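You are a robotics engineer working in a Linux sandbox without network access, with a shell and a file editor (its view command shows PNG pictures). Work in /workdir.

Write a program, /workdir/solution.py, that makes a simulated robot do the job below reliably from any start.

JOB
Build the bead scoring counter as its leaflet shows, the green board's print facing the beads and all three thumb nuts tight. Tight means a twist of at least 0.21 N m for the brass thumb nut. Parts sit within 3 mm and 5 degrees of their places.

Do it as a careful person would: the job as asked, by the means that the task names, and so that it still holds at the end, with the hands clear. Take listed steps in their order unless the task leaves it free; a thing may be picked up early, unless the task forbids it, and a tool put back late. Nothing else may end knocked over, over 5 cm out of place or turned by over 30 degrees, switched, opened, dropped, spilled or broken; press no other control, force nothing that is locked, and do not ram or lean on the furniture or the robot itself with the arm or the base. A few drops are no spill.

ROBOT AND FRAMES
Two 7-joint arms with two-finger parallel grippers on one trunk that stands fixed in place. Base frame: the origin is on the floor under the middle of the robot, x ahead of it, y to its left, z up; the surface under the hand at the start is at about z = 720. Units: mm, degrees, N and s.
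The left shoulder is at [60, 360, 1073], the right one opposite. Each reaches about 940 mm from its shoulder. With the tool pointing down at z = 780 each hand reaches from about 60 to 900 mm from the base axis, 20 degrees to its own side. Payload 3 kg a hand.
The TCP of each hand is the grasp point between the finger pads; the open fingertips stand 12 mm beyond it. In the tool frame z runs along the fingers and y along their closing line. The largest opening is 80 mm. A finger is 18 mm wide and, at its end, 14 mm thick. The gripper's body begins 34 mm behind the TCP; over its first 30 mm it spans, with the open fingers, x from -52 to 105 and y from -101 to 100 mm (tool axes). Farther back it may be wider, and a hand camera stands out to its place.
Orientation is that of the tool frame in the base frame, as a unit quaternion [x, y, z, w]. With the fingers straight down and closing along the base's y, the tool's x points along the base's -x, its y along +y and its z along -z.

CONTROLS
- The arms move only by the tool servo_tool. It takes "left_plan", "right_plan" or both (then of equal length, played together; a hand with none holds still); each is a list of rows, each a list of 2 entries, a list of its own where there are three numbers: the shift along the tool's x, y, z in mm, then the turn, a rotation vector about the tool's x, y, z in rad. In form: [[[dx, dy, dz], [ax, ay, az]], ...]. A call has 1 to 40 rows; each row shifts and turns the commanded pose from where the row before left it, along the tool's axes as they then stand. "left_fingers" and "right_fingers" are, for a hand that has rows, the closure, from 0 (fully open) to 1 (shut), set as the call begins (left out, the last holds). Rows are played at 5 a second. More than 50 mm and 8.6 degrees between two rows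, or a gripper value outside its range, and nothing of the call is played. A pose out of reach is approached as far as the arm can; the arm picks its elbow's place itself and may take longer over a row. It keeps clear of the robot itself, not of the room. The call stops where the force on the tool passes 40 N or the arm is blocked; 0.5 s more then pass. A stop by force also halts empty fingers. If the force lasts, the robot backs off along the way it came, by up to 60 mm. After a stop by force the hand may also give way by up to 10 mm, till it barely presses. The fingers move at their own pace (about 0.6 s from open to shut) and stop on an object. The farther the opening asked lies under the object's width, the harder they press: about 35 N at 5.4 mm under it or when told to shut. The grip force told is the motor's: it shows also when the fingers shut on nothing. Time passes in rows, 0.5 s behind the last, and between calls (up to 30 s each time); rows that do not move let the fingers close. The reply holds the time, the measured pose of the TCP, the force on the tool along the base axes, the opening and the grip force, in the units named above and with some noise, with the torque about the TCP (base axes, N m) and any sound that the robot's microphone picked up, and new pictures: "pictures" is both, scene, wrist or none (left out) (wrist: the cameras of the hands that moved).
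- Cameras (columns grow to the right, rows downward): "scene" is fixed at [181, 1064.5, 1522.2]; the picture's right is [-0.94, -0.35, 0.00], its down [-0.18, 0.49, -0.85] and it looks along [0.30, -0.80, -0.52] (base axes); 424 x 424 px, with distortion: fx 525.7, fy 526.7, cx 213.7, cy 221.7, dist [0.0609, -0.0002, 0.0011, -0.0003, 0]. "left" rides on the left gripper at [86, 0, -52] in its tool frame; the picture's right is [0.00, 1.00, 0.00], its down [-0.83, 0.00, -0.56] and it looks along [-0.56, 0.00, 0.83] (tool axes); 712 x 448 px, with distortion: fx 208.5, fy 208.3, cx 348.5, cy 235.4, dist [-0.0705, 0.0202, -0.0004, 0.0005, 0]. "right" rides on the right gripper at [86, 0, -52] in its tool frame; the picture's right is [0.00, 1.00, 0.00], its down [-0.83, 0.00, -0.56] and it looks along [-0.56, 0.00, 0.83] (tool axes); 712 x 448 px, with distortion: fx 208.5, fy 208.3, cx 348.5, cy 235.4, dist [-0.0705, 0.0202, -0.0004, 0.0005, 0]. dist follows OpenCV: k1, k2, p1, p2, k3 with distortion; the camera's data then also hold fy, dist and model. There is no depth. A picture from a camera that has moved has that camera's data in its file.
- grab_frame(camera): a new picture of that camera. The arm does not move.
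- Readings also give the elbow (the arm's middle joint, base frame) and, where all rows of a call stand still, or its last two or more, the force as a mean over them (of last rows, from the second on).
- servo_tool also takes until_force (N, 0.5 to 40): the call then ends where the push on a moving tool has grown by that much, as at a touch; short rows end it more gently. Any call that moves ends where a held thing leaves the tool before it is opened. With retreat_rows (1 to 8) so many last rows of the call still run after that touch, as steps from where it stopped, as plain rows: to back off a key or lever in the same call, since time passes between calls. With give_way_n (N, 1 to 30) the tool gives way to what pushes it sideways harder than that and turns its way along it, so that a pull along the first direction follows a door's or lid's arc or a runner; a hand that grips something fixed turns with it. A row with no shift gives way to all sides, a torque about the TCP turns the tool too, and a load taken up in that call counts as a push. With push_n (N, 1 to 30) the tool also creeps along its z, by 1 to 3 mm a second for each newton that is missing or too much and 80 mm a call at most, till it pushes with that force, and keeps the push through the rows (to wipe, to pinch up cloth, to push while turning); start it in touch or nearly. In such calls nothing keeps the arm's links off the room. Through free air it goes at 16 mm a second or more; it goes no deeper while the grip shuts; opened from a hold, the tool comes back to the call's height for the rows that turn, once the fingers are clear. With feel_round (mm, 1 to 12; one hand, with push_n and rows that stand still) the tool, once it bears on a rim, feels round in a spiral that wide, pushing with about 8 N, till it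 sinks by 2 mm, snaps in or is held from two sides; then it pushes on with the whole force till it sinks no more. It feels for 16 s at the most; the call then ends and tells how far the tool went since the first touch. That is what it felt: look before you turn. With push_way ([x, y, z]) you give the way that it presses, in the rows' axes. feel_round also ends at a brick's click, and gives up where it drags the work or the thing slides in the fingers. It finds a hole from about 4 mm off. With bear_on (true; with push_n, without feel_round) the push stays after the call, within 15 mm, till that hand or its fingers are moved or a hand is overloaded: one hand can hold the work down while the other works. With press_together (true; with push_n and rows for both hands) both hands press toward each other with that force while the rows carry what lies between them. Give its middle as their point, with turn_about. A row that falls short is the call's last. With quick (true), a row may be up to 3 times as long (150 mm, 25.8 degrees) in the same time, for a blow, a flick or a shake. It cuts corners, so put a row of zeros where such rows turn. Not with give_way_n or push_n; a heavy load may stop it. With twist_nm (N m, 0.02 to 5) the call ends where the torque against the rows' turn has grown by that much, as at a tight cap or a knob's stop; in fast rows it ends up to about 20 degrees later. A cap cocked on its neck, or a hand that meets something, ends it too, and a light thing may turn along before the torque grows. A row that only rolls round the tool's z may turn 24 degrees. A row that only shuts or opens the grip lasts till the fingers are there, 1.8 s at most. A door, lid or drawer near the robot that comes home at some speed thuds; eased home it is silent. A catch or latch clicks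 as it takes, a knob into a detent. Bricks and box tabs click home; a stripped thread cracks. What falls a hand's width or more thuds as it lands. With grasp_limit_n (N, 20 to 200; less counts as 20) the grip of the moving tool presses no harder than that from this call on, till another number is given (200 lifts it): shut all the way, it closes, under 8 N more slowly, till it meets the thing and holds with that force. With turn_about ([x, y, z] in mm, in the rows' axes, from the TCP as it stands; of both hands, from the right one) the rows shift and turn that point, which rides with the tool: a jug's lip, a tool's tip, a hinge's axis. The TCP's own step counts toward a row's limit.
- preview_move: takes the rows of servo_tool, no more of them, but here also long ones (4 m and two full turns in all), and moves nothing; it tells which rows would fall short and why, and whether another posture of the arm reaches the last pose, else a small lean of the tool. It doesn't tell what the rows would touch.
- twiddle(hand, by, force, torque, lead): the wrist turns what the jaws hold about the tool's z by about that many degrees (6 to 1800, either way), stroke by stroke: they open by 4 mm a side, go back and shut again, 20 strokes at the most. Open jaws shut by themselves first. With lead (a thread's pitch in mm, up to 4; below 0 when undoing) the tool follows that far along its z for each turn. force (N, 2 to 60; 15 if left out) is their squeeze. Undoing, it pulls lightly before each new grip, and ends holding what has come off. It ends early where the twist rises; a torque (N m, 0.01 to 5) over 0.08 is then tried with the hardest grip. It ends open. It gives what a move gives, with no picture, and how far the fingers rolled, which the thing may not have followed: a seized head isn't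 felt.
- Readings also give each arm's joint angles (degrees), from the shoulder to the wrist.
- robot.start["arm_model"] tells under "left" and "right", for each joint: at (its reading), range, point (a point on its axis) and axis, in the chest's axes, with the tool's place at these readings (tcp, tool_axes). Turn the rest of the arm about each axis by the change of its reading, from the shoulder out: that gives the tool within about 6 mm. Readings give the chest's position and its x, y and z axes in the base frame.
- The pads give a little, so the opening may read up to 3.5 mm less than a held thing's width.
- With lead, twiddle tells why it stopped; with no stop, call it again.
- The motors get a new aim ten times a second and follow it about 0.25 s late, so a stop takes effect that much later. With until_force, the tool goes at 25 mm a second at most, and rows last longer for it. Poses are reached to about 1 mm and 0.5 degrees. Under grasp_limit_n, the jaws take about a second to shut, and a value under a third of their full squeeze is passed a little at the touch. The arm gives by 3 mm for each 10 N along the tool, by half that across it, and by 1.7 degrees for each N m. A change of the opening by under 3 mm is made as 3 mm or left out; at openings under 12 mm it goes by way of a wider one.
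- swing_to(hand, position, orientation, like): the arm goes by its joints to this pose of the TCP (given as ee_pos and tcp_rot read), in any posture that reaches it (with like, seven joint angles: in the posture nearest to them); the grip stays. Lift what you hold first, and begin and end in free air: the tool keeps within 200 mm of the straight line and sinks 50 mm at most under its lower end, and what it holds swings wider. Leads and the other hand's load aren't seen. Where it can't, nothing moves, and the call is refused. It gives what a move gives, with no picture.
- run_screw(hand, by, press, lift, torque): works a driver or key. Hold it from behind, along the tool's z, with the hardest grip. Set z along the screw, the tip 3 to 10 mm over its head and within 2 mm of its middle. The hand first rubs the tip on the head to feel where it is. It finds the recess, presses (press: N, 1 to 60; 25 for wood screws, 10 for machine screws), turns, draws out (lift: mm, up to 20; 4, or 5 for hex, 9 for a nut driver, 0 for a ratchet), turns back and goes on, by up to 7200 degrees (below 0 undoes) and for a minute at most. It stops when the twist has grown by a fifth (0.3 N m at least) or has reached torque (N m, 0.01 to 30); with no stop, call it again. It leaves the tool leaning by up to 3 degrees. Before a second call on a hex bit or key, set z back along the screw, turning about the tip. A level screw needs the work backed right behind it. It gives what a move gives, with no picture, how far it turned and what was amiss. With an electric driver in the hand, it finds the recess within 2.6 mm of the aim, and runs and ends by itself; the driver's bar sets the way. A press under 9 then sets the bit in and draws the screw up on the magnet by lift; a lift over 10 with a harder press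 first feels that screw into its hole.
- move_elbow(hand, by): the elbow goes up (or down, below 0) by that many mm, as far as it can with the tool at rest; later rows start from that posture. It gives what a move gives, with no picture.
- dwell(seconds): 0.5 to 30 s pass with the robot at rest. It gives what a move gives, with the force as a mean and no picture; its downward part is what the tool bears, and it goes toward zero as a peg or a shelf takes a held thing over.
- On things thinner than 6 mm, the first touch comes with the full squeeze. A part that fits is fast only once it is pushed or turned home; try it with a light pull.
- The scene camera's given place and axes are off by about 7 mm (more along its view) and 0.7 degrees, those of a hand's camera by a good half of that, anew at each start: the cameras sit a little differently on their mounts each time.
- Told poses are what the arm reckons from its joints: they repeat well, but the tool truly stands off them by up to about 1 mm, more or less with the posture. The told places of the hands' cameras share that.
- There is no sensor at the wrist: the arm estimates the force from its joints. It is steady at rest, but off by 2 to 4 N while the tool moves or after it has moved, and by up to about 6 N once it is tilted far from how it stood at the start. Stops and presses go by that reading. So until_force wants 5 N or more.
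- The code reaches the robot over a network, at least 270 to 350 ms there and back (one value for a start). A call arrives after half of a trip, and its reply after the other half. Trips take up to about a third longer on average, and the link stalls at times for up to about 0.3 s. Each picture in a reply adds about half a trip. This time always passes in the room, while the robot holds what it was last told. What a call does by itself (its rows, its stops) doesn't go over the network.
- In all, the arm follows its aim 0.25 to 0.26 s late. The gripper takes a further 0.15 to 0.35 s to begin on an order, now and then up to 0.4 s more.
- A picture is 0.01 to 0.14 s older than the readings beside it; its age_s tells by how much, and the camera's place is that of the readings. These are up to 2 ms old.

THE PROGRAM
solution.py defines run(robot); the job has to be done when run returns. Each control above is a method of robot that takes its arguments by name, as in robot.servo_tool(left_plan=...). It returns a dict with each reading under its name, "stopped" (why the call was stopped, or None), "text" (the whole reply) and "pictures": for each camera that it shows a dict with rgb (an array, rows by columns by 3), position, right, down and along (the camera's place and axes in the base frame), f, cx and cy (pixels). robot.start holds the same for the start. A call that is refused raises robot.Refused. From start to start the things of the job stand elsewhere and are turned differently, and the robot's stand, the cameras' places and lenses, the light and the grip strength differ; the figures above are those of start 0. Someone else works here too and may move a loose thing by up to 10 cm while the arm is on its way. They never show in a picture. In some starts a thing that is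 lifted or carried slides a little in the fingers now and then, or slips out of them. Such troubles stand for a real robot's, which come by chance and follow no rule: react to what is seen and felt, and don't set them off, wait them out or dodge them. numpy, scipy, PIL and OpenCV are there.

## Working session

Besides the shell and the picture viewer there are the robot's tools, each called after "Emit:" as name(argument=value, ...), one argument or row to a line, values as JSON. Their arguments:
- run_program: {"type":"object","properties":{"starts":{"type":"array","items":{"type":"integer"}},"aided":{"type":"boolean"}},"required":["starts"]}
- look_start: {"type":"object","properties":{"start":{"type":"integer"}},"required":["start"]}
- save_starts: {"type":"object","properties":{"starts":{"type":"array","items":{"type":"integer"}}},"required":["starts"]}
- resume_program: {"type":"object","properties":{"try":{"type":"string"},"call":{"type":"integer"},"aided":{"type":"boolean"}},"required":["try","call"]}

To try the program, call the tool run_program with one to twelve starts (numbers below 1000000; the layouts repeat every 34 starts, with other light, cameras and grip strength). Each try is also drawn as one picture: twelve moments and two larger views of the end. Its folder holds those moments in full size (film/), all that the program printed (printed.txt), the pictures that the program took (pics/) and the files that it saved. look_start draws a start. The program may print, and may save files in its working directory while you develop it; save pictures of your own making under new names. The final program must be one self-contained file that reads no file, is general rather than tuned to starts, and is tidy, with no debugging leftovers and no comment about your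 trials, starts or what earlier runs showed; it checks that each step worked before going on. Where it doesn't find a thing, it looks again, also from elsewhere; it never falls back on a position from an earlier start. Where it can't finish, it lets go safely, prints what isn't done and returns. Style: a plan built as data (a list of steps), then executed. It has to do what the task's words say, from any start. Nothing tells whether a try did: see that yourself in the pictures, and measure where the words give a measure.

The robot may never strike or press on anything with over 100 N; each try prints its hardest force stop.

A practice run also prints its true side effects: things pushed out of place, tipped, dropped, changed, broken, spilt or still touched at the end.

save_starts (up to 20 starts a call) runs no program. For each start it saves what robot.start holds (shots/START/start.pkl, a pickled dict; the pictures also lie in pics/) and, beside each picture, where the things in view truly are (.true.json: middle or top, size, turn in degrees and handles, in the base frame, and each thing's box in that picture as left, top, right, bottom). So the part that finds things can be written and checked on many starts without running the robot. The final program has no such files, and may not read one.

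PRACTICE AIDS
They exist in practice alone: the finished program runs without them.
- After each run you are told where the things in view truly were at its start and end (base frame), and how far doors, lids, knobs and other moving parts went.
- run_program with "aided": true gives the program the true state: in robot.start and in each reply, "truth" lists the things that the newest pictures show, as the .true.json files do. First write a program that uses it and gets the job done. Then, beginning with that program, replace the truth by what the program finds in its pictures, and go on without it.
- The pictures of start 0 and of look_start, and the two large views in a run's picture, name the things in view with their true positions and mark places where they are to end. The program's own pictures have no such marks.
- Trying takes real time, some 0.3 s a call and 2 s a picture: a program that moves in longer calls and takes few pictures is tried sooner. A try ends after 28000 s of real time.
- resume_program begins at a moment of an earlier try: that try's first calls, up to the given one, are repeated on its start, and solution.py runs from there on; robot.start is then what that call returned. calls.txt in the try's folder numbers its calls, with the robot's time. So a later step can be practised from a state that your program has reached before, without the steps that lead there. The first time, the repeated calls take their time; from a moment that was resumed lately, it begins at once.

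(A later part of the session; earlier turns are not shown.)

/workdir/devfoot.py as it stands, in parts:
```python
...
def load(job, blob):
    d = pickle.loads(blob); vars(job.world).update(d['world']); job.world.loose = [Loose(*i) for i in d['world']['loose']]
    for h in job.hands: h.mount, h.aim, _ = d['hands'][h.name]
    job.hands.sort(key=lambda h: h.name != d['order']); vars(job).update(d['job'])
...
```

```bash
cd /workdir && cat src/c_find.py src/d_arm.py; cat mkdev.py dev.py lg.py ed.py
```

```text
UNSEEN = np.array([0.6, 0.0, 0.0])     # the tone given to what no view shows: like neither the table nor a part


def mosaic(views, area, z, step=1.0):
    """The level z from above in table tones: the median of what the views show."""
    grid, layers = level_grid(area, z, step), []
    for view in views:
        pixels = view.project(grid)
        layer = view.sample(pixels, view.tone)
        layer[~view.shows(pixels) | (unit(grid - view.place)[..., 2] > -0.5)] = np.inf
        layers.append(layer)
    layers = np.sort(layers, 0)
    count = np.isfinite(layers).sum(0, keepdims=True)
    middle = sum(np.take_along_axis(layers, np.maximum(k, 0), 0)[0] for k in ((count - 1) // 2, count // 2)) / 2
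    return np.where(count[0] > 0, middle, UNSEEN).astype(np.float32), grid


def box(u, v, half_x, half_y):
    return (np.abs(u) <= half_x) & (np.abs(v) <= half_y)


def best_match(grid, size, yaws, *terms):
    """Where a pattern fits best. Each term is a weight, an image and the zone (of u, v) to average it over."""
    step = grid[1, 0, 0] - grid[0, 0, 0]
    x, y = np.mgrid[-int(size / step):int(size / step) + 1, -int(size / step):int(size / step) + 1] * step
    best = (-np.inf, None, None)
    for yaw in yaws:
        u, v = np.einsum("ij,ikl->jkl", frame(yaw)[:2, :2], [x, y])
        score = 0
        for weight, image, zone in terms:
            kernel = zone(u, v).astype(np.float32)
            score = score + weight * cv2.filter2D(image.astype(np.float32), -1, kernel / kernel.sum(),
                                                  borderType=cv2.BORDER_CONSTANT)
        if score.max() > best[0]:
            best = (score.max(), grid[np.unravel_index(score.argmax(), score.shape)], frame(yaw))
    return best


def brown_in(tones):
    return (tones[..., 1] > 0.1) & (tones[..., 0] < -0.2)


def grey_in(tones):
    return (tones[..., 1] < -0.08) & (tones[..., 2] < -0.12)


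def strangeness(tones):
    """0 on bare table, lit or shaded, 1 on anything else."""
    shade = np.clip(-tones[..., :1], 0, 0.7)
    off = tones - np.clip(tones, shade * [-1, 0, 0], shade * [0, 0.15, 0.8])
    return np.clip(np.abs(off / [0.5, 0.12, 0.3]).max(-1) * 1.5 - 0.5, 0, 1)


def table_top(tones):
    """The part of a mosaic that the bare wood encloses."""
    wood = ndimage.binary_opening(strangeness(tones) < 0.3, iterations=3)
    labels, top = ndimage.label(wood)[0], np.zeros(wood.shape, np.uint8)
    if wood.any():
        largest = labels == np.bincount(labels[wood]).argmax()
        cv2.fillPoly(top, [cv2.convexHull(np.argwhere(largest)[:, ::-1].astype(np.int32))], 1)
    return top > 0


def steepest(views, place, count):
    """The views that look down on a place most nearly from above."""
    showing = [view for view in views if view.shows(view.project(place[None]))[0]]
    return sorted(showing, key=lambda view: unit(place - view.place)[2])[:count]


def find_base(views):
    tones, grid = mosaic(views, AREA, BASE_TOP - 5, 2.0)
    score, place, axes = best_match(grid, 125, range(-44, 45, 4),
                                    (0.5, brown_in(tones), lambda u, v: box(u, v, 27, 92)),
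                                    (0.5, grey_in(tones), lambda u, v: box(u, v, 41, 110) & ~box(u, v, 30, 96)))
    if score < 0.7:
        return None
    return fit(views, BASE, np.r_[place[:2], BASE_TOP], axes, SLIDE_AND_TURN)[:2]


def find_bar(views, area=AREA):
    tones, grid = mosaic(views, area, TABLE + BAR_HEIGHT, 2.0)
    brown = brown_in(tones)
    score, place, axes = best_match(grid, 125, range(-90, 90, 4),
                                    (1, brown, lambda u, v: box(u, v, 28, 94)),
                                    (-1, brown | grey_in(tones), lambda u, v: box(u, v, 41, 107) & ~box(u, v, 31, 97)))
    if score < 0.45:
        return None
    place, axes, share = best_fit(steepest(views, place, 5), BAR, [place + k * axes[:, 1] for k in range(-25, 26, 5)],
                                  axes, SLIDE_AND_TURN, (6, 4, 2, 1.2))
    return (place, axes) if share > 0.55 else None


def find_board(views, area=AREA):
    """The upright board: where all views see green over its height."""
    images, levels = [ndimage.grey_closing(greenness(view), 7) / 100 for view in views], []
    for z in (TABLE + 35, TABLE + 85, TABLE + 140):
        grid, green, count = level_grid(area, z, 3.0), 0, 0
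        for view, image in zip(views, images):
            pixels = view.project(grid)
            green, count = green + view.sample(pixels, image) * view.shows(pixels), count + view.shows(pixels)
        levels.append(green / (count + 0.5))
    green, top = np.min(levels, 0), table_top(mosaic(views, area, TABLE, 3.0)[0])
    score, place, axes = best_match(grid, 110, range(-90, 90, 3),
                                    (1, green * ndimage.binary_erosion(top, iterations=10),
                                     lambda u, v: box(u, v, 3, 78)),
                                    (-0.7, green, lambda u, v: box(u, v, 45, 100) & ~box(u, v, 6, 83)))
    if score < 0.25:
        return None
    place, axes, share = fit(views, GREEN_BOARD, level(place, BOARD_TOP), axes, [8, 8, 2, 0, 2, 5], (10, 6, 3, 1.5))
    return (place, axes) if share > 0.3 else None


def fit_board(view, expected, slack):
    """The board near where it is expected: by its edges, from there and from where its green lies."""
    green = fit([view], GREEN_BOARD, *expected, slack, (12, 8, 4, 2))[:2]
    return max((fit([view], BOARD, *start, slack) for start in (expected, green)), key=lambda result: result[2])


def find_leaflet(views, base):
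    """The middle of the leaflet's lower edge, behind the base."""
    area = (base[0][0] + 80, base[0][0] + 340, base[0][1] - 330, base[0][1] + 330)
    tones, grid = mosaic(views, area, TABLE + 2, 2.0)
    paper = grey_in(tones) & (tones[..., 0] > -0.8)
    score, place, axes = best_match(grid, 240, yaw_of(base[1]) + np.arange(-16, 17, 2),
                                    (1, paper, lambda u, v: box(u - 8, v, 8, 210)),
                                    (-1, paper, lambda u, v: box(u, v, 16, 230) & ~box(u - 8, v, 8, 212)))
    return (place, axes) if score > 0.4 else None


def ring_mean(image, inner, outer):
    r = np.hypot(*np.mgrid[-outer:outer + 1, -outer:outer + 1])
    kernel = ((r >= inner) & (r <= outer)).astype(np.float32)
    return cv2.filter2D(image.astype(np.float32), -1, kernel / kernel.sum())


def peaks(score, least, apart):
    return list(zip(*np.nonzero((score > least) & (score == ndimage.maximum_filter(score, 2 * apart + 1)))))


def colour_name(tone):
    light, red, yellow = tone
    if red > 0.45:
        return "red"
    if light < -0.7 and yellow < 0.15:
        return "black"
    return "white" if red < -0.07 and yellow < -0.05 else "yellow"


def tone_at(views, points):
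    """The median tone that the views show at these points."""
    seen = [view.sample(pixels, view.tone)[view.shows(pixels)]
            for view in views for pixels in [view.project(points)]]
    return np.median(np.concatenate(seen), 0) if sum(map(len, seen)) else np.zeros(3)


def judge_round(views, spot):
    """The bead or nut that best explains the views at this spot, as (kind, place, share), or None."""
    best = None
    for shape, z in ((BEAD, BEAD_HEIGHT / 2), (NUT, NUT_HEIGHT)):
        place, _, share = fit(views, shape, np.r_[spot[:2], TABLE + z], np.eye(3), SLIDE, (7, 4, 2, 1.2))
        top = np.r_[place[:2], TABLE + (18 if shape is BEAD else NUT_HEIGHT)]
        face, hole = tone_at(views, top + circle(11)), tone_at(views, top + circle(1.5))
        kind = colour_name(face) if shape is BEAD else "nut"
        pierced = hole[0] < face[0] - 0.2 or kind in ("red", "black") or face[2] > 0.6
        brassy = face[1] < 0.3 and (face[0] > -0.3 or face[2] > 0.2)
        if share > 0.45 and pierced and (shape is BEAD or brassy) and (best is None or share > best[2]):
            best = (kind, place, share)
    return best


def find_rounds(views, area=AREA):
    """The beads and nuts that lie on the table."""
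    tones, grid = mosaic(views, area, TABLE + 16, 1.0)
    strange = strangeness(tones)
    around = ring_mean(strange, 24, 30)
    blobs = cv2.GaussianBlur(ring_mean(strange, 0, 16) - around, None, 4)
    holes = np.where(around < 0.75, ring_mean(tones[..., 0], 6, 10) - ring_mean(tones[..., 0], 0, 3), 0)
    found = []
    for spot in peaks(holes, 0.3, 10) + peaks(blobs, 0.25, 14):
        if not any(np.linalg.norm(place[:2] - grid[spot][:2]) < 22 and share > 0.7 for _, place, share in found):
            found += filter(None, [judge_round(steepest(views, grid[spot], 3), grid[spot])])
    found.sort(key=lambda entry: -entry[2])
    return [entry for k, entry in enumerate(found)
            if all(np.linalg.norm(entry[1][:2] - other[1][:2]) > 22 for other in found[:k])]


def bead_evidence(view, top, colour):
    """How well the edges and the colour bear out that the stack on a rod ends with this bead."""
    rod = level(top, BASE_TOP) + np.r_[circle(5), circle(5, TIP - BASE_TOP)]
    view = view.past([top - [0, 0, BEAD_HEIGHT - 1] + BEAD.bodies[0], rod])
    share = fit([view], BEAD, top, np.eye(3), [0.5, 0.5, 0.3, 0, 0, 0], (1.5,))[2]
    return share, tone_at([view], top + circle(13, 8))


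def shows_blank(view, board):
    """Whether the view shows the side of the board that has no light print along its top."""
    pixels = view.project(block(board, [0, -70, -45], [0, 70, -8], 1.0))
    light = view.sample(pixels, view.tone)[view.shows(pixels), 0]
    return len(light) > 3000 and np.mean(light > np.percentile(light, 25) + 0.5) < 0.02


def sight_hanging_frame(view, expected):
    """The pose of the frame as it hangs from the fingers."""
    drop = np.array([0, 0, SHOULDER - BASE_TOP])
    place, axes, share = fit([view], Shape([], [line - drop for line in FRAME.lines]),
                             expected[0] + expected[1] @ drop, expected[1], [0.4, 0.4, 1.5, 2, 2, 2], (8, 4, 2, 1.2))
    return (place - axes @ drop, axes) if share > 0.4 else expected


SIDE = {"left": 1, "right": -1}


def tool_axes(yaw=0.0, pitch=0.0):
    """The tool pointing down. At yaw 0 its camera is toward the robot; a pitch above 0 lowers the camera."""
    return frame(yaw) @ turn([0, 1, 0], -pitch) @ np.diag([-1.0, 1.0, -1.0])


class Solid:
    """The convex body that some points span."""

    def __init__(self, *points):
        self.points = np.concatenate(points)
        self.faces = np.unique(ConvexHull(self.points).equations.round(3), axis=0)
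        self.low, self.high = self.points.min(0) - 40, self.points.max(0) + 40


def clearance(solids, points):
    """How near the nearest point is to any of the solids, up to 40 mm; below 0 inside."""
    least = 40.0
    for solid in solids:
        near = points[((points > solid.low) & (points < solid.high)).all(1)]
        least = (near @ solid.faces[:, :3].T + solid.faces[:, 3]).max(1).min(initial=least)
    return least


def wheel(radius, y):
    return circle(radius, y, 16)[:, [0, 2, 1]]


# The hand in the tool's axes. The wrist and the forearm from the wrist joint, with y toward the joint's housing.
FINGER_BOXES = corners([-9, 0, -6], [9, 14, 10]), corners([-10, 8, -34], [10, 30, -8])
HAND_SOLIDS = [Solid(corners([-21, -101, -34], [21, 101, -34]), corners([-31, -102, -95], [31, 102, -60])),
               Solid(circle(44, -100, 16), circle(44, -156, 16), corners([-22, -95, -130], [22, -95, -104])),
               Solid(corners([70, -16, -76], [105, 16, -40])), Solid(corners([25, -9, -96], [80, 9, -60])),
               Solid(corners([-52, -21, -68], [-20, 21, -34]))]
WRIST_SOLIDS = [Solid(wheel(46, 46), wheel(46, -25), wheel(32, -45), circle(44, -51, 16) + [88, 0, 0],
                      circle(40, 76, 16) + [88, 0, 0])]
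FOREARM_SOLIDS = [Solid(wheel(53, 46), wheel(50, 95), wheel(32, 128), corners([-30, 62, 140], [30, 105, 140])),
                  Solid(corners([-30, 62, 100], [30, 105, 100]), circle(55, 205, 16), circle(62, 330, 16),
                        circle(45, 165, 16) + [0, 20, 0])]


class Arm:
    """An arm's joints, for telling which poses it reaches and what room it needs there."""

    def __init__(self, start, hand):
        model = start["arm_model"][hand]
        chest, axes = np.array(start["chest position"]), np.array(start["chest axes"])
        self.at, self.range = np.array(model["at"]), np.array(model["range"])
        self.points, self.axes = chest + np.array(model["point"]) @ axes, unit(np.array(model["axis"]) @ axes)
        self.tcp, self.tool = tool_pose(start, hand)
        self.side = SIDE[hand]

    def forward(self, angles):
        """For many sets of joint angles: the joints' points and axes, the TCP and the tool's axes."""
        spin, shift = np.tile(np.eye(3), (len(angles), 1, 1)), np.zeros((len(angles), 3))
        points, axes = [], []
        for point, axis, angle in zip(self.points, self.axes, (angles - self.at).T):
            points.append(spin @ point + shift)
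            axes.append(spin @ axis)
            spin = spin @ turn(np.outer(angle, axis), 1)
            shift = points[-1] - spin @ point
        return np.stack(points, 1), np.stack(axes, 1), spin @ self.tcp + shift, spin @ self.tool

    def solve(self, places, tools, swivel=0.0):
        """Joint angles with the elbow up for many tool poses, and the degrees left to the nearest joint stop."""
        angles = np.tile(self.at, (len(places), 1))
        for step in range(24):
            points, axes, tcp, tool = self.forward(angles)
            if step == 0:
                angles[:, 6] += np.degrees(np.arctan2((np.cross(tool[..., 1], tools[..., 1]) * axes[:, 6]).sum(1),
                                                      (tool[..., 1] * tools[..., 1]).sum(1)))
                continue
            error = np.c_[(places - tcp) / 300, Rotation.from_matrix(tools @ tool.transpose(0, 2, 1)).as_rotvec(),
                          np.radians(swivel - angles[:, 2]) * 0.1]
            rates = np.concatenate([np.cross(axes, tcp[:, None] - points) / 300, axes,
                                    np.broadcast_to(0.1 * np.eye(7)[:, 2:3], (len(places), 7, 1))], 2)
            change = np.linalg.solve(rates @ rates.transpose(0, 2, 1) + 0.002 * np.eye(7), rates @ error[..., None])
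            angles += np.clip(np.degrees(change[..., 0]), -12, 12)
            angles[:, :6] = np.clip(angles[:, :6], *self.range[:6].T)
        middle = self.range[6].mean()
        angles[:, 6] = (angles[:, 6] - middle + 180) % 360 - 180 + middle
        spare = np.minimum(angles - self.range[:, 0], self.range[:, 1] - angles)
        spare[:, 3] = np.minimum(spare[:, 3], angles[:, 3] - 27)       # at about 27 degrees the arm is stretched
        spare[:, 6] -= 10
        return angles, np.where(np.linalg.norm(error[:, :6], axis=1) < 0.01, spare.min(1), -1)

    def links(self, angles):
        """The poses of the forearm and of the wrist, for each set of joint angles."""
        points, axes, tcp, tool = self.forward(angles)
        wrist, side, up = points[:, 4], -self.side * axes[:, 5], -tool[..., 2]
        back = axes[:, 4] * np.sign(((points[:, 3] - wrist) * axes[:, 4]).sum(1, keepdims=True))
        out = unit(tcp - wrist - up * ((tcp - wrist) * up).sum(1, keepdims=True))
        return (wrist, np.stack([np.cross(side, back), side, back], 2)), (wrist, np.stack([out, side, up], 2))

    def room(self, places, tools, gap, obstacles, swivel=0.0):
        """For many tool poses: about how far (mm) each may be missed without a touch or a joint's stop."""
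        angles, spare = self.solve(places, tools, swivel)
        forearm, wrist = self.links(angles)
        fingers = [Solid(FINGER_BOXES[k] * [1, side, 1] + [0, side * gap / 2, 0]) for k in (0, 1) for side in (1, -1)]
        lowest = np.min([(tools[:, 2] @ solid.points.T).min(1) for solid in HAND_SOLIDS], 0) + places[:, 2]
        rooms = np.where(spare > 0, np.minimum(2 * spare, 2 * (lowest - TABLE)), -99.0)
        for k in np.flatnonzero(rooms > 0):
            local = (obstacles - places[k]) @ tools[k]
            rooms[k] = min(rooms[k], 2 * clearance(fingers, local) + 4, clearance(HAND_SOLIDS, local),
                           clearance(WRIST_SOLIDS, (obstacles - wrist[0][k]) @ wrist[1][k]),
                           clearance(FOREARM_SOLIDS, (obstacles - forearm[0][k]) @ forearm[1][k]))
        return rooms


def block(pose, low, high, step=9):
    """Points that fill a box in the frame of a part."""
    spans = [np.linspace(a, b, int(np.ceil((b - a) / step)) + 1) for a, b in zip(low, high)]
    return pose[0] + np.stack(np.meshgrid(*spans), -1).reshape(-1, 3) @ pose[1].T
import sys,glob,pickle,base64
s=''.join(open(f).read() for f in sorted(glob.glob('src/*.py')));foot=open('devfoot.py').read()
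for a in sys.argv[1:]:
    if a.startswith('skip='): foot=foot.replace('SKIP = ()','SKIP = '+a[5:])
    elif a.startswith('add='): foot+=open(a[4:]).read()
    else:
        run,k=a.split(':');d=pickle.load(open(glob.glob(f'runs/{run}*/log.pkl')[0],'rb'));n,blob=d['states'][int(k)]
        foot=foot.replace('RESUME = None','RESUME = '+repr((int(k),base64.b64encode(blob),base64.b64encode(pickle.dumps(d['start'])))));print('resume at call',n)
open('solution.py','w').write(s+foot);compile(s+foot,'solution.py','exec')
import glob
for f in sorted(glob.glob('src/*.py')): exec(compile(open(f).read(),f,'exec'))
from data import *
from mont import mont
import sys,time
np.set_printoptions(precision=2,suppress=True,linewidth=170)
M=pickle.load(open('mounts.pkl','rb'))
def views(s): return [View(r,h,M[s,h]) for h,r in survey(s)]
def tonepic(t): return np.clip(128+t[::-1,::-1]*[80,250,200],0,255).astype(np.uint8)[...,::-1].copy()
def draw(v,uvs,c,half=50,sc=6,txt=''):
    c=np.round(c).astype(int);im=cv2.getRectSubPix(v.rgb.astype(np.uint8),(2*half+1,2*half+1),(float(c[0]),float(c[1])))
    im=cv2.resize((255*(im/255.)**.7).astype(np.uint8)[...,::-1],None,fx=sc,fy=sc,interpolation=cv2.INTER_CUBIC)
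    for uv,col in zip(uvs,((0,255,0),(255,0,255),(255,255,0),(0,0,255))):
        for p in uv.reshape(-1,2): cv2.circle(im,tuple(np.round(((p-c+half+.5)*sc-.5)).astype(int).tolist()),1,col,-1)
    im=im[::-1,::-1].copy();cv2.putText(im,txt,(3,14),0,.45,(255,0,0),1);return im
from dev import *
import types
class Log:
    def __init__(s, pref):
        s.dir=glob.glob(f'runs/{pref}*')[0] if not glob.glob(f'runs/{pref}') else f'runs/{pref}'
        d=pickle.load(open(s.dir+'/log.pkl','rb')); s.log={e['n']:e for e in d['log']}; s.states=d['states']; s.start=d['start']
    def state(s,k=None):
        d=pickle.loads(s.states[max(s.states) if k is None else k][1]); w=World(); vars(w).update(d['world']); w.loose=[Loose(*i) for i in d['world']['loose']]
        return w,d
    def mount(s,h): return s.state()[1]['hands'][h][0]
    def reply(s,n):
        r=dict(s.log[n]['reply']); r['pictures']={h:dict(c,rgb=cv2.imdecode(r['jpg'][h],1)[...,::-1].copy()) for h,c in r['pictures'].items()}; return r
    def view(s,n,h=None):
        r=s.reply(n); h=h or next(iter(r['pictures'])); return View(r,h,s.mount(h))
    def pics(s,step=None,fn=None): return [n for n,e in s.log.items() if e['reply']['pictures'] and (step is None or e['step']==step) and (fn is None or fn in e['stack'])]
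    def show(s,a,b):
        for n in range(a,b+1):
            if n not in s.log: continue
            e=s.log[n];r=e['reply'];h='left' if 'left_plan' in e['args'] or e['args'].get('hand')=='left' else 'right'
            print(n,round(r['time_s']),'/'.join(x for x in e['stack'] if x not in('play','move'))[-44:],h[0],np.round(r[h+'_ee_pos'],1),'gap',r[h+'_finger_gap'],'F',r[h+'_force'],'T',r[h+'_wrist_torque'],'PIC' if r['pictures'] else '',(r['stopped'] or '')[:50])
def bgr(v): return v.rgb.astype(np.uint8)[...,::-1].copy()
def over(v,shape,pose,col=(0,255,0),im=None):
    im=bgr(v) if im is None else im
    for p in v.project(pose[0]+shape.edges(v,*pose).mean(1)@pose[1].T): cv2.circle(im,tuple(np.round(p).astype(int).tolist()),1,col,-1)
    return im
def sub(f,a,b):
    s=open(f).read(); assert s.count(a)==1,(f,a,s.count(a)); open(f,'w').write(s.replace(a,b))
def between(f,a,b,new):
    s=open(f).read(); i=s.index(a); j=s.index(b,i); open(f,'w').write(s[:i]+new+s[j:])
A,B,C,D,E,H,G,J,Z=['src/'+n+'.py' for n in 'a_camera b_shapes c_find d_arm e_world f_hand g_plan h_job z_run'.split()]
```

```bash
cd /workdir && cat devfoot.py fake.py t24.py; ls runs | tail -30; nproc; free -g; df -h /workdir
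```

```text
# ---- development only ----
import pickle, sys, time, base64, traceback
np.set_printoptions(precision=2, suppress=True, linewidth=200)
class Spy:
    def __init__(s, robot):
        s.r, s.start, s.Refused, s.log, s.n, s.t = robot, robot.start, robot.Refused, [], 0, 0
    def __getattr__(s, name):
        def call(**k):
            r = getattr(s.r, name)(**k); s.n += 1; s.t = r.get('time_s', s.t)
            f, st = sys._getframe(1), []
            while f and f.f_code.co_name not in ('run', 'attempt'): st.append(f.f_code.co_name); f = f.f_back
            d = {a: b for a, b in r.items() if a not in ('pictures', 'truth')}
            d['pictures'] = {h: {a: b for a, b in c.items() if a != 'rgb'} for h, c in (r.get('pictures') or {}).items()}
            d['jpg'] = {h: cv2.imencode('.jpg', np.asarray(c['rgb'])[..., ::-1], [cv2.IMWRITE_JPEG_QUALITY, 96, cv2.IMWRITE_JPEG_SAMPLING_FACTOR, cv2.IMWRITE_JPEG_SAMPLING_FACTOR_444])[1] for h, c in (r.get('pictures') or {}).items()}
            s.log.append(dict(n=s.n, name=name, stack=st[::-1], args={a: (len(b) if a.endswith('plan') else b) for a, b in k.items()}, reply=d, step=s.step, real=time.time(), cpu=time.process_time()))
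            return r
        return call
def dump(job):
    return pickle.dumps(dict(world=dict(vars(job.world), loose=[(i.kind, i.place) for i in job.world.loose]),
        hands={h.name: (h.mount, h.aim, None) for h in job.hands}, order=job.hands[0].name,
        job={k: v for k, v in vars(job).items() if k not in ('world', 'hands', 'left', 'right', 'robot')}))
def load(job, blob):
    d = pickle.loads(blob); vars(job.world).update(d['world']); job.world.loose = [Loose(*i) for i in d['world']['loose']]
    for h in job.hands: h.mount, h.aim, _ = d['hands'][h.name]
    job.hands.sort(key=lambda h: h.name != d['order']); vars(job).update(d['job'])
RESUME = None
_attempt, _run, _Job = attempt, run, Job
def attempt(job, step):
    spy = job.robot; k = PLAN.index(step)
    if RESUME and k < RESUME[0] or k in SKIP: return True
    if RESUME and k == RESUME[0]: load(job, base64.b64decode(RESUME[1]))
    spy.step = k; spy.states[k] = (spy.n, dump(job))
    return _attempt(job, step)
SKIP = ()
def run(robot):
    spy = Spy(robot); spy.states = {}; spy.step = -1
    if RESUME: spy.start = dict(pickle.loads(base64.b64decode(RESUME[2])), **{k: v for k, v in robot.start.items() if k != 'arm_model' and 'ee_pos' not in k and 'tcp_rot' not in k}); spy.now = robot.start
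    try: _run(spy)
    except Exception: traceback.print_exc(file=sys.stdout)
    print('calls', spy.n, 't', spy.t, 'heard', [(e['n'], e['reply']['heard']) for e in spy.log if e['reply'].get('heard') and 'thread_bead' not in e['stack'][:1] or e['reply'].get('heard') and e['stack'][1] != 'release'])
    pickle.dump(dict(log=spy.log, states=spy.states, start={k: v for k, v in spy.start.items() if k not in ('pictures', 'truth')}), open('log.pkl', 'wb'))
if True:
    _init = Hand.__init__
    def __init(self, robot, name):
        _init(self, robot, name)
        if RESUME: self.reply = robot.now
    Hand.__init__ = __init
# a kinematic stand-in, for catching slips of the pen before a real run
from dev import *
S=pickle.load(open('shots/0/start.pkl','rb'));F=pickle.load(open('found.pkl','rb'))
class Refused(Exception): pass
class Fake:
    Refused=Refused
    def __init__(s): s.start=S; s.r={k:v for k,v in S.items() if k!='pictures'}; s.r['stopped']=None; s.arms={h:Arm(S,h) for h in SIDE}; s.n=0;s.w=28.2;s.verbose=True;s.t=0
    def servo_tool(s,pictures='none',**k):
        r=s.r=dict(s.r);s.n+=1
        for h in SIDE:
            if h+'_plan' in k:
                p,R=tool_pose(r,h)
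                for d,a in k[h+'_plan']:
                    assert np.linalg.norm(d)<50.01 and (np.degrees(np.linalg.norm(a))<8.6 or np.linalg.norm(a[:2])<1e-6 and np.degrees(abs(a[2]))<24.01),(d,a)
                    p=p+R@d;R=R@Rotation.from_rotvec(a).as_matrix()
                s.t+=.2*len(k[h+'_plan'])+.9
                r[h+'_ee_pos']=p;r[h+'_tcp_rot']=Rotation.from_matrix(R).as_quat();a,sp=s.arms[h].solve(p[None],R[None]);r[h+'_joint angles']=a[0]
                if h+'_fingers' in k: r[h+'_finger_gap']=80*(1-k[h+'_fingers']) or s.w
                c=dict(S['pictures'][h]);p0,R0=tool_pose(S,h)
                c['position']=p+R@R0.T@(c['position']-p0)
                for n in('right','down','along'): c[n]=R@R0.T@c[n]
                r['pictures']={h:c}
                if s.verbose or sp[0]<1.5: print(s.n,sys._getframe(3).f_code.co_name,h[0],len(k[h+'_plan']),p,lean_and_yaw(R)[0],round(lean_and_yaw(R)[1]),a[0].round(),sp.round())
        return r
def mk(s):
    rb=Fake();job=Job(rb);vars(job.world).update(F[s]);job.world.loose=[Loose(i.kind,i.place) if hasattr(i,'kind') else i for i in job.world.loose];job.note_board(job.world.board);return rb,job
from fake import *
import dev,fake
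dev.fit_board=lambda v,e,s:(*e,1.);dev.shows_blank=lambda *a:False
dev.fit=lambda v,sh,p,a,*k:(p,a,1.)
dev.best_fit=lambda v,sh,pl,ax,sl:(pl[1],ax,1.)
dev.table_tone=lambda rgb:rgb
Job.note_rounds=lambda *a:None
for s in F:
    rb,job=mk(s);rb.verbose=False;rb.w=3.4;job.world.stacks=[5,5,5];job.world.loose=job.world.of_kind('nut')
    print('start',s,job.world.base[0].round(),job.world.board[0].round(),round(yaw_of(job.world.board[1])),[(lean_and_yaw(p[1]),(p[0]-job.world.board[0]).round(),round(r)) for p,r in [plan_board(job.world,job.hands[1],False)]])
    try:
        job.place_board();rb.w=57.9;job.place_bar();job.finish()
    except Trouble as e: print('   ',e)
013_start1
013_start12
013_start13
013_start16
013_start19
013_start2
013_start24
013_start3
013_start5
013_start7
013_start8
014_start8
015_start8
016_start16
017_start0
017_start3
018_start0
018_start1
018_start2
018_start3
018_start4
018_start5
019_start12
019_start16
019_start19
019_start2
019_start27
019_start3
019_start30
019_start7
2
               total        used        free      shared  buff/cache   available
Mem:               3           0           3           0           0           3
Swap:              0           0           0
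Filesystem      Size  Used Avail Use% Mounted on
/dev/vda        252G  1.9G   80G   3% /
```

View /workdir/start0/pics/000_scene.png

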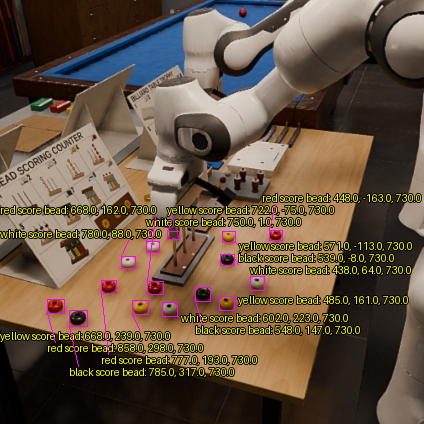

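```bash
cd /workdir && ls shots | wc -l; ls shots/0 shots/0/pics; python - <<'E'
import json,glob,collections,numpy as np
d=json.load(open(glob.glob('shots/0/pics/*scene.true.json')[0]))
print(json.dumps(d)[:1500])
E
ls runs/019_start2; cat runs/019_start2/printed.txt
```

```text
34
shots/0:
pics
start.pkl

shots/0/pics:
000_left.json
000_left.png
000_left.true.json
000_right.json
000_right.png
000_right.true.json
000_scene.json
000_scene.png
000_scene.true.json
{"time_s": 0.0, "things": [{"name": "white score bead", "centre": [602.0, 223.0, 730.0], "size": [36.0, 34.0, 20.0], "yaw": 18.0, "tilt": 0, "foot_top_z": [720.0, 740.0], "box": [162, 302, 177, 316]}, {"name": "white score bead", "centre": [438.0, 64.0, 730.0], "size": [36.0, 34.0, 20.0], "yaw": -150.0, "tilt": 0, "foot_top_z": [720.0, 740.0], "box": [250, 276, 264, 290]}, {"name": "white score bead", "centre": [780.0, 88.0, 730.0], "size": [36.0, 34.0, 20.0], "yaw": -118.0, "tilt": 0, "foot_top_z": [720.0, 740.0], "box": [121, 256, 135, 268]}, {"name": "white score bead", "centre": [750.0, 1.0, 730.0], "size": [36.0, 34.0, 20.0], "yaw": -81.0, "tilt": 0, "foot_top_z": [720.0, 740.0], "box": [146, 241, 159, 252]}, {"name": "black score bead", "centre": [548.0, 147.0, 730.0], "size": [36.0, 34.0, 20.0], "yaw": -44.0, "tilt": 0, "foot_top_z": [720.0, 740.0], "box": [195, 287, 210, 301]}, {"name": "yellow score bead", "centre": [571.0, -113.0, 730.0], "size": [36.0, 34.0, 20.0], "yaw": 28.0, "tilt": 0, "foot_top_z": [720.0, 740.0], "box": [222, 231, 235, 242]}, {"name": "yellow score bead", "centre": [722.0, -75.0, 730.0], "size": [36.0, 34.0, 20.0], "yaw": -163.0, "tilt": 0, "foot_top_z": [720.0, 740.0], "box": [167, 231, 179, 239]}, {"name": "yellow score bead", "centre": [485.0, 161.0, 730.0], "size": [36.0, 34.0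, 20.0], "yaw": -172.0, "tilt": 0, "foot_top_z": [720.0, 740.0], "box": [219, 296, 234, 310]}, {"name": "yellow score bead", "centre": [668.0, 239.0, 730.0], "size": 
calls.txt
film
film.png
log.pkl
pics
printed.txt
solution.py
The counter is built.
calls 215 t 559.7 heard []
```

```bash
cd /workdir && python - <<'E'
import json,glob,collections,numpy as np
R=collections.defaultdict(list)
for s in range(34):
    seen={}
    for f in glob.glob(f'shots/{s}/pics/*.true.json'):
        for t in json.load(open(f))['things']:
            seen[(t['name'],tuple(t.get('centre',t.get('top',[0]))))]=t
    for (n,c),t in seen.items(): R[n].append((*c,*t['size'],t['foot_top_z'][1] if 'foot_top_z' in t else 0))
for n,a in R.items():
    a=np.array(a);print(n,len(a),a[:,:3].min(0),a[:,:3].max(0),'size',a[:,3:6].max(0),'top',a[:,6].max())
import pickle
for s in range(0,34,3):
    S=pickle.load(open(f'shots/{s}/start.pkl','rb'));print(s,S['chest position'],S['left_ee_pos'],S['right_ee_pos'])
E
cat t23.py
```

```text
white score bead 136 [ 324. -243.  730.] [905. 374. 730.] size [36. 34. 20.] top 740.0
black score bead 102 [ 292. -198.  730.] [837. 364. 730.] size [36. 34. 20.] top 740.0
yellow score bead 136 [ 291. -383.  730.] [899. 341. 730.] size [36. 34. 20.] top 740.0
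red score bead 136 [ 338. -356.  730.] [893. 347. 730.] size [36. 34. 20.] top 740.0
green back board 34 [ 707. -367.  803.] [ 864. -120.  803.] size [160.   4. 159.] top 883.0
0 [0.1, -0.0, 1072.9] [555.5, 221.1, 978.5] [667.1, -186.0, 1022.4]
3 [0.1, -0.1, 1073.2] [533.9, 206.2, 1069.5] [483.3, -297.8, 1059.2]
6 [0.1, -0.1, 1073.0] [570.0, 216.3, 1005.1] [595.8, -208.1, 973.9]
9 [0.1, -0.1, 1072.9] [551.7, 171.1, 1010.1] [544.7, -349.1, 1041.9]
12 [0.0, -0.2, 1072.9] [609.9, 233.0, 1073.8] [541.9, -188.2, 1065.3]
15 [-0.0, 0.0, 1073.0] [642.1, 233.2, 1025.3] [527.3, -291.0, 1005.4]
18 [-0.0, -0.0, 1072.9] [514.6, 233.4, 1049.6] [530.0, -267.5, 1076.3]
21 [0.3, -0.1, 1073.0] [608.5, 228.0, 991.6] [526.0, -262.3, 1031.5]
24 [-0.1, -0.1, 1073.0] [543.7, 151.8, 1006.2] [491.4, -246.3, 1039.3]
27 [0.0, -0.0, 1073.0] [608.4, 275.5, 1036.4] [630.9, -239.0, 1015.5]
30 [0.0, -0.1, 1073.0] [602.1, 301.2, 1015.4] [492.6, -229.3, 1050.6]
33 [-0.0, -0.0, 1072.7] [523.2, 221.3, 1020.5] [526.9, -280.0, 980.7]
from dev import *
S=pickle.load(open('shots/0/start.pkl','rb'))
class Rb: start=S
job=Job(Rb);l,r=job.hands
print(l.arm.range)
def dense(s):
    h=ConvexHull(s.points);w=np.random.default_rng(0).dirichlet([.6]*3,6);return np.concatenate([s.points,(w@s.points[h.simplices]).reshape(-1,3)])
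DH,DW,DF=[np.concatenate([dense(s) for s in X]) for X in (HAND_SOLIDS,WRIST_SOLIDS,FOREARM_SOLIDS)]
def arm_pts(hand,place,tool):
    a,sp=hand.arm.solve(place[None],tool[None]);fo,wr=hand.arm.links(a)
    return np.concatenate([place+DH@tool.T,wr[0][0]+DW@wr[1][0].T,fo[0][0]+DF@fo[1][0].T]),a[0],sp[0]
B=[np.array([x,y,740.]) for x,y in ((600,12),(600,-138),(700,12),(700,-138))]
R=[KDTree(np.concatenate([arm_pts(r,b+[23+dx,y,145+z],tool_axes(yaw))[0] for y in (31,-31) for dx,z in ((0,0),(8,25),(0,100)) for yaw in (90,-90)])) for b in B]
out=[]
for az,d,z,pitch in itertools.product((20,30,40,50),(200,230,260),(170,200,230),(0,10,18)):
    res=[]
    for b,T in zip(B,R):
        ax=frame(-az);place=level(b,720+z)-d*ax[:,0];tool=ax@tool_axes(0,pitch)
        P,a,sp=arm_pts(l,place,tool)
        cam=place+tool@[86,0,-52]
        top=b+np.array([[31,80,170],[31,-80,170]]);q=(top-cam)@tool
        ang=np.degrees(np.arctan2(-q[:,0],q[:,2])).max()
        res.append((min(150,T.query(P[::3],distance_upper_bound=150)[0].min()),a[5],sp,ang,a[3]))
    res=np.array(res)
    if res[:,0].min()>30 and res[:,1].min()>12 and res[:,2].min()>3 and res[:,3].max()<74: print(az,d,z,pitch,'clear %.0f j6 %.0f spare %.0f ang %.0f j4 %.0f'%(*res[:,:3].min(0),*res[:,3:].max(0)))
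```

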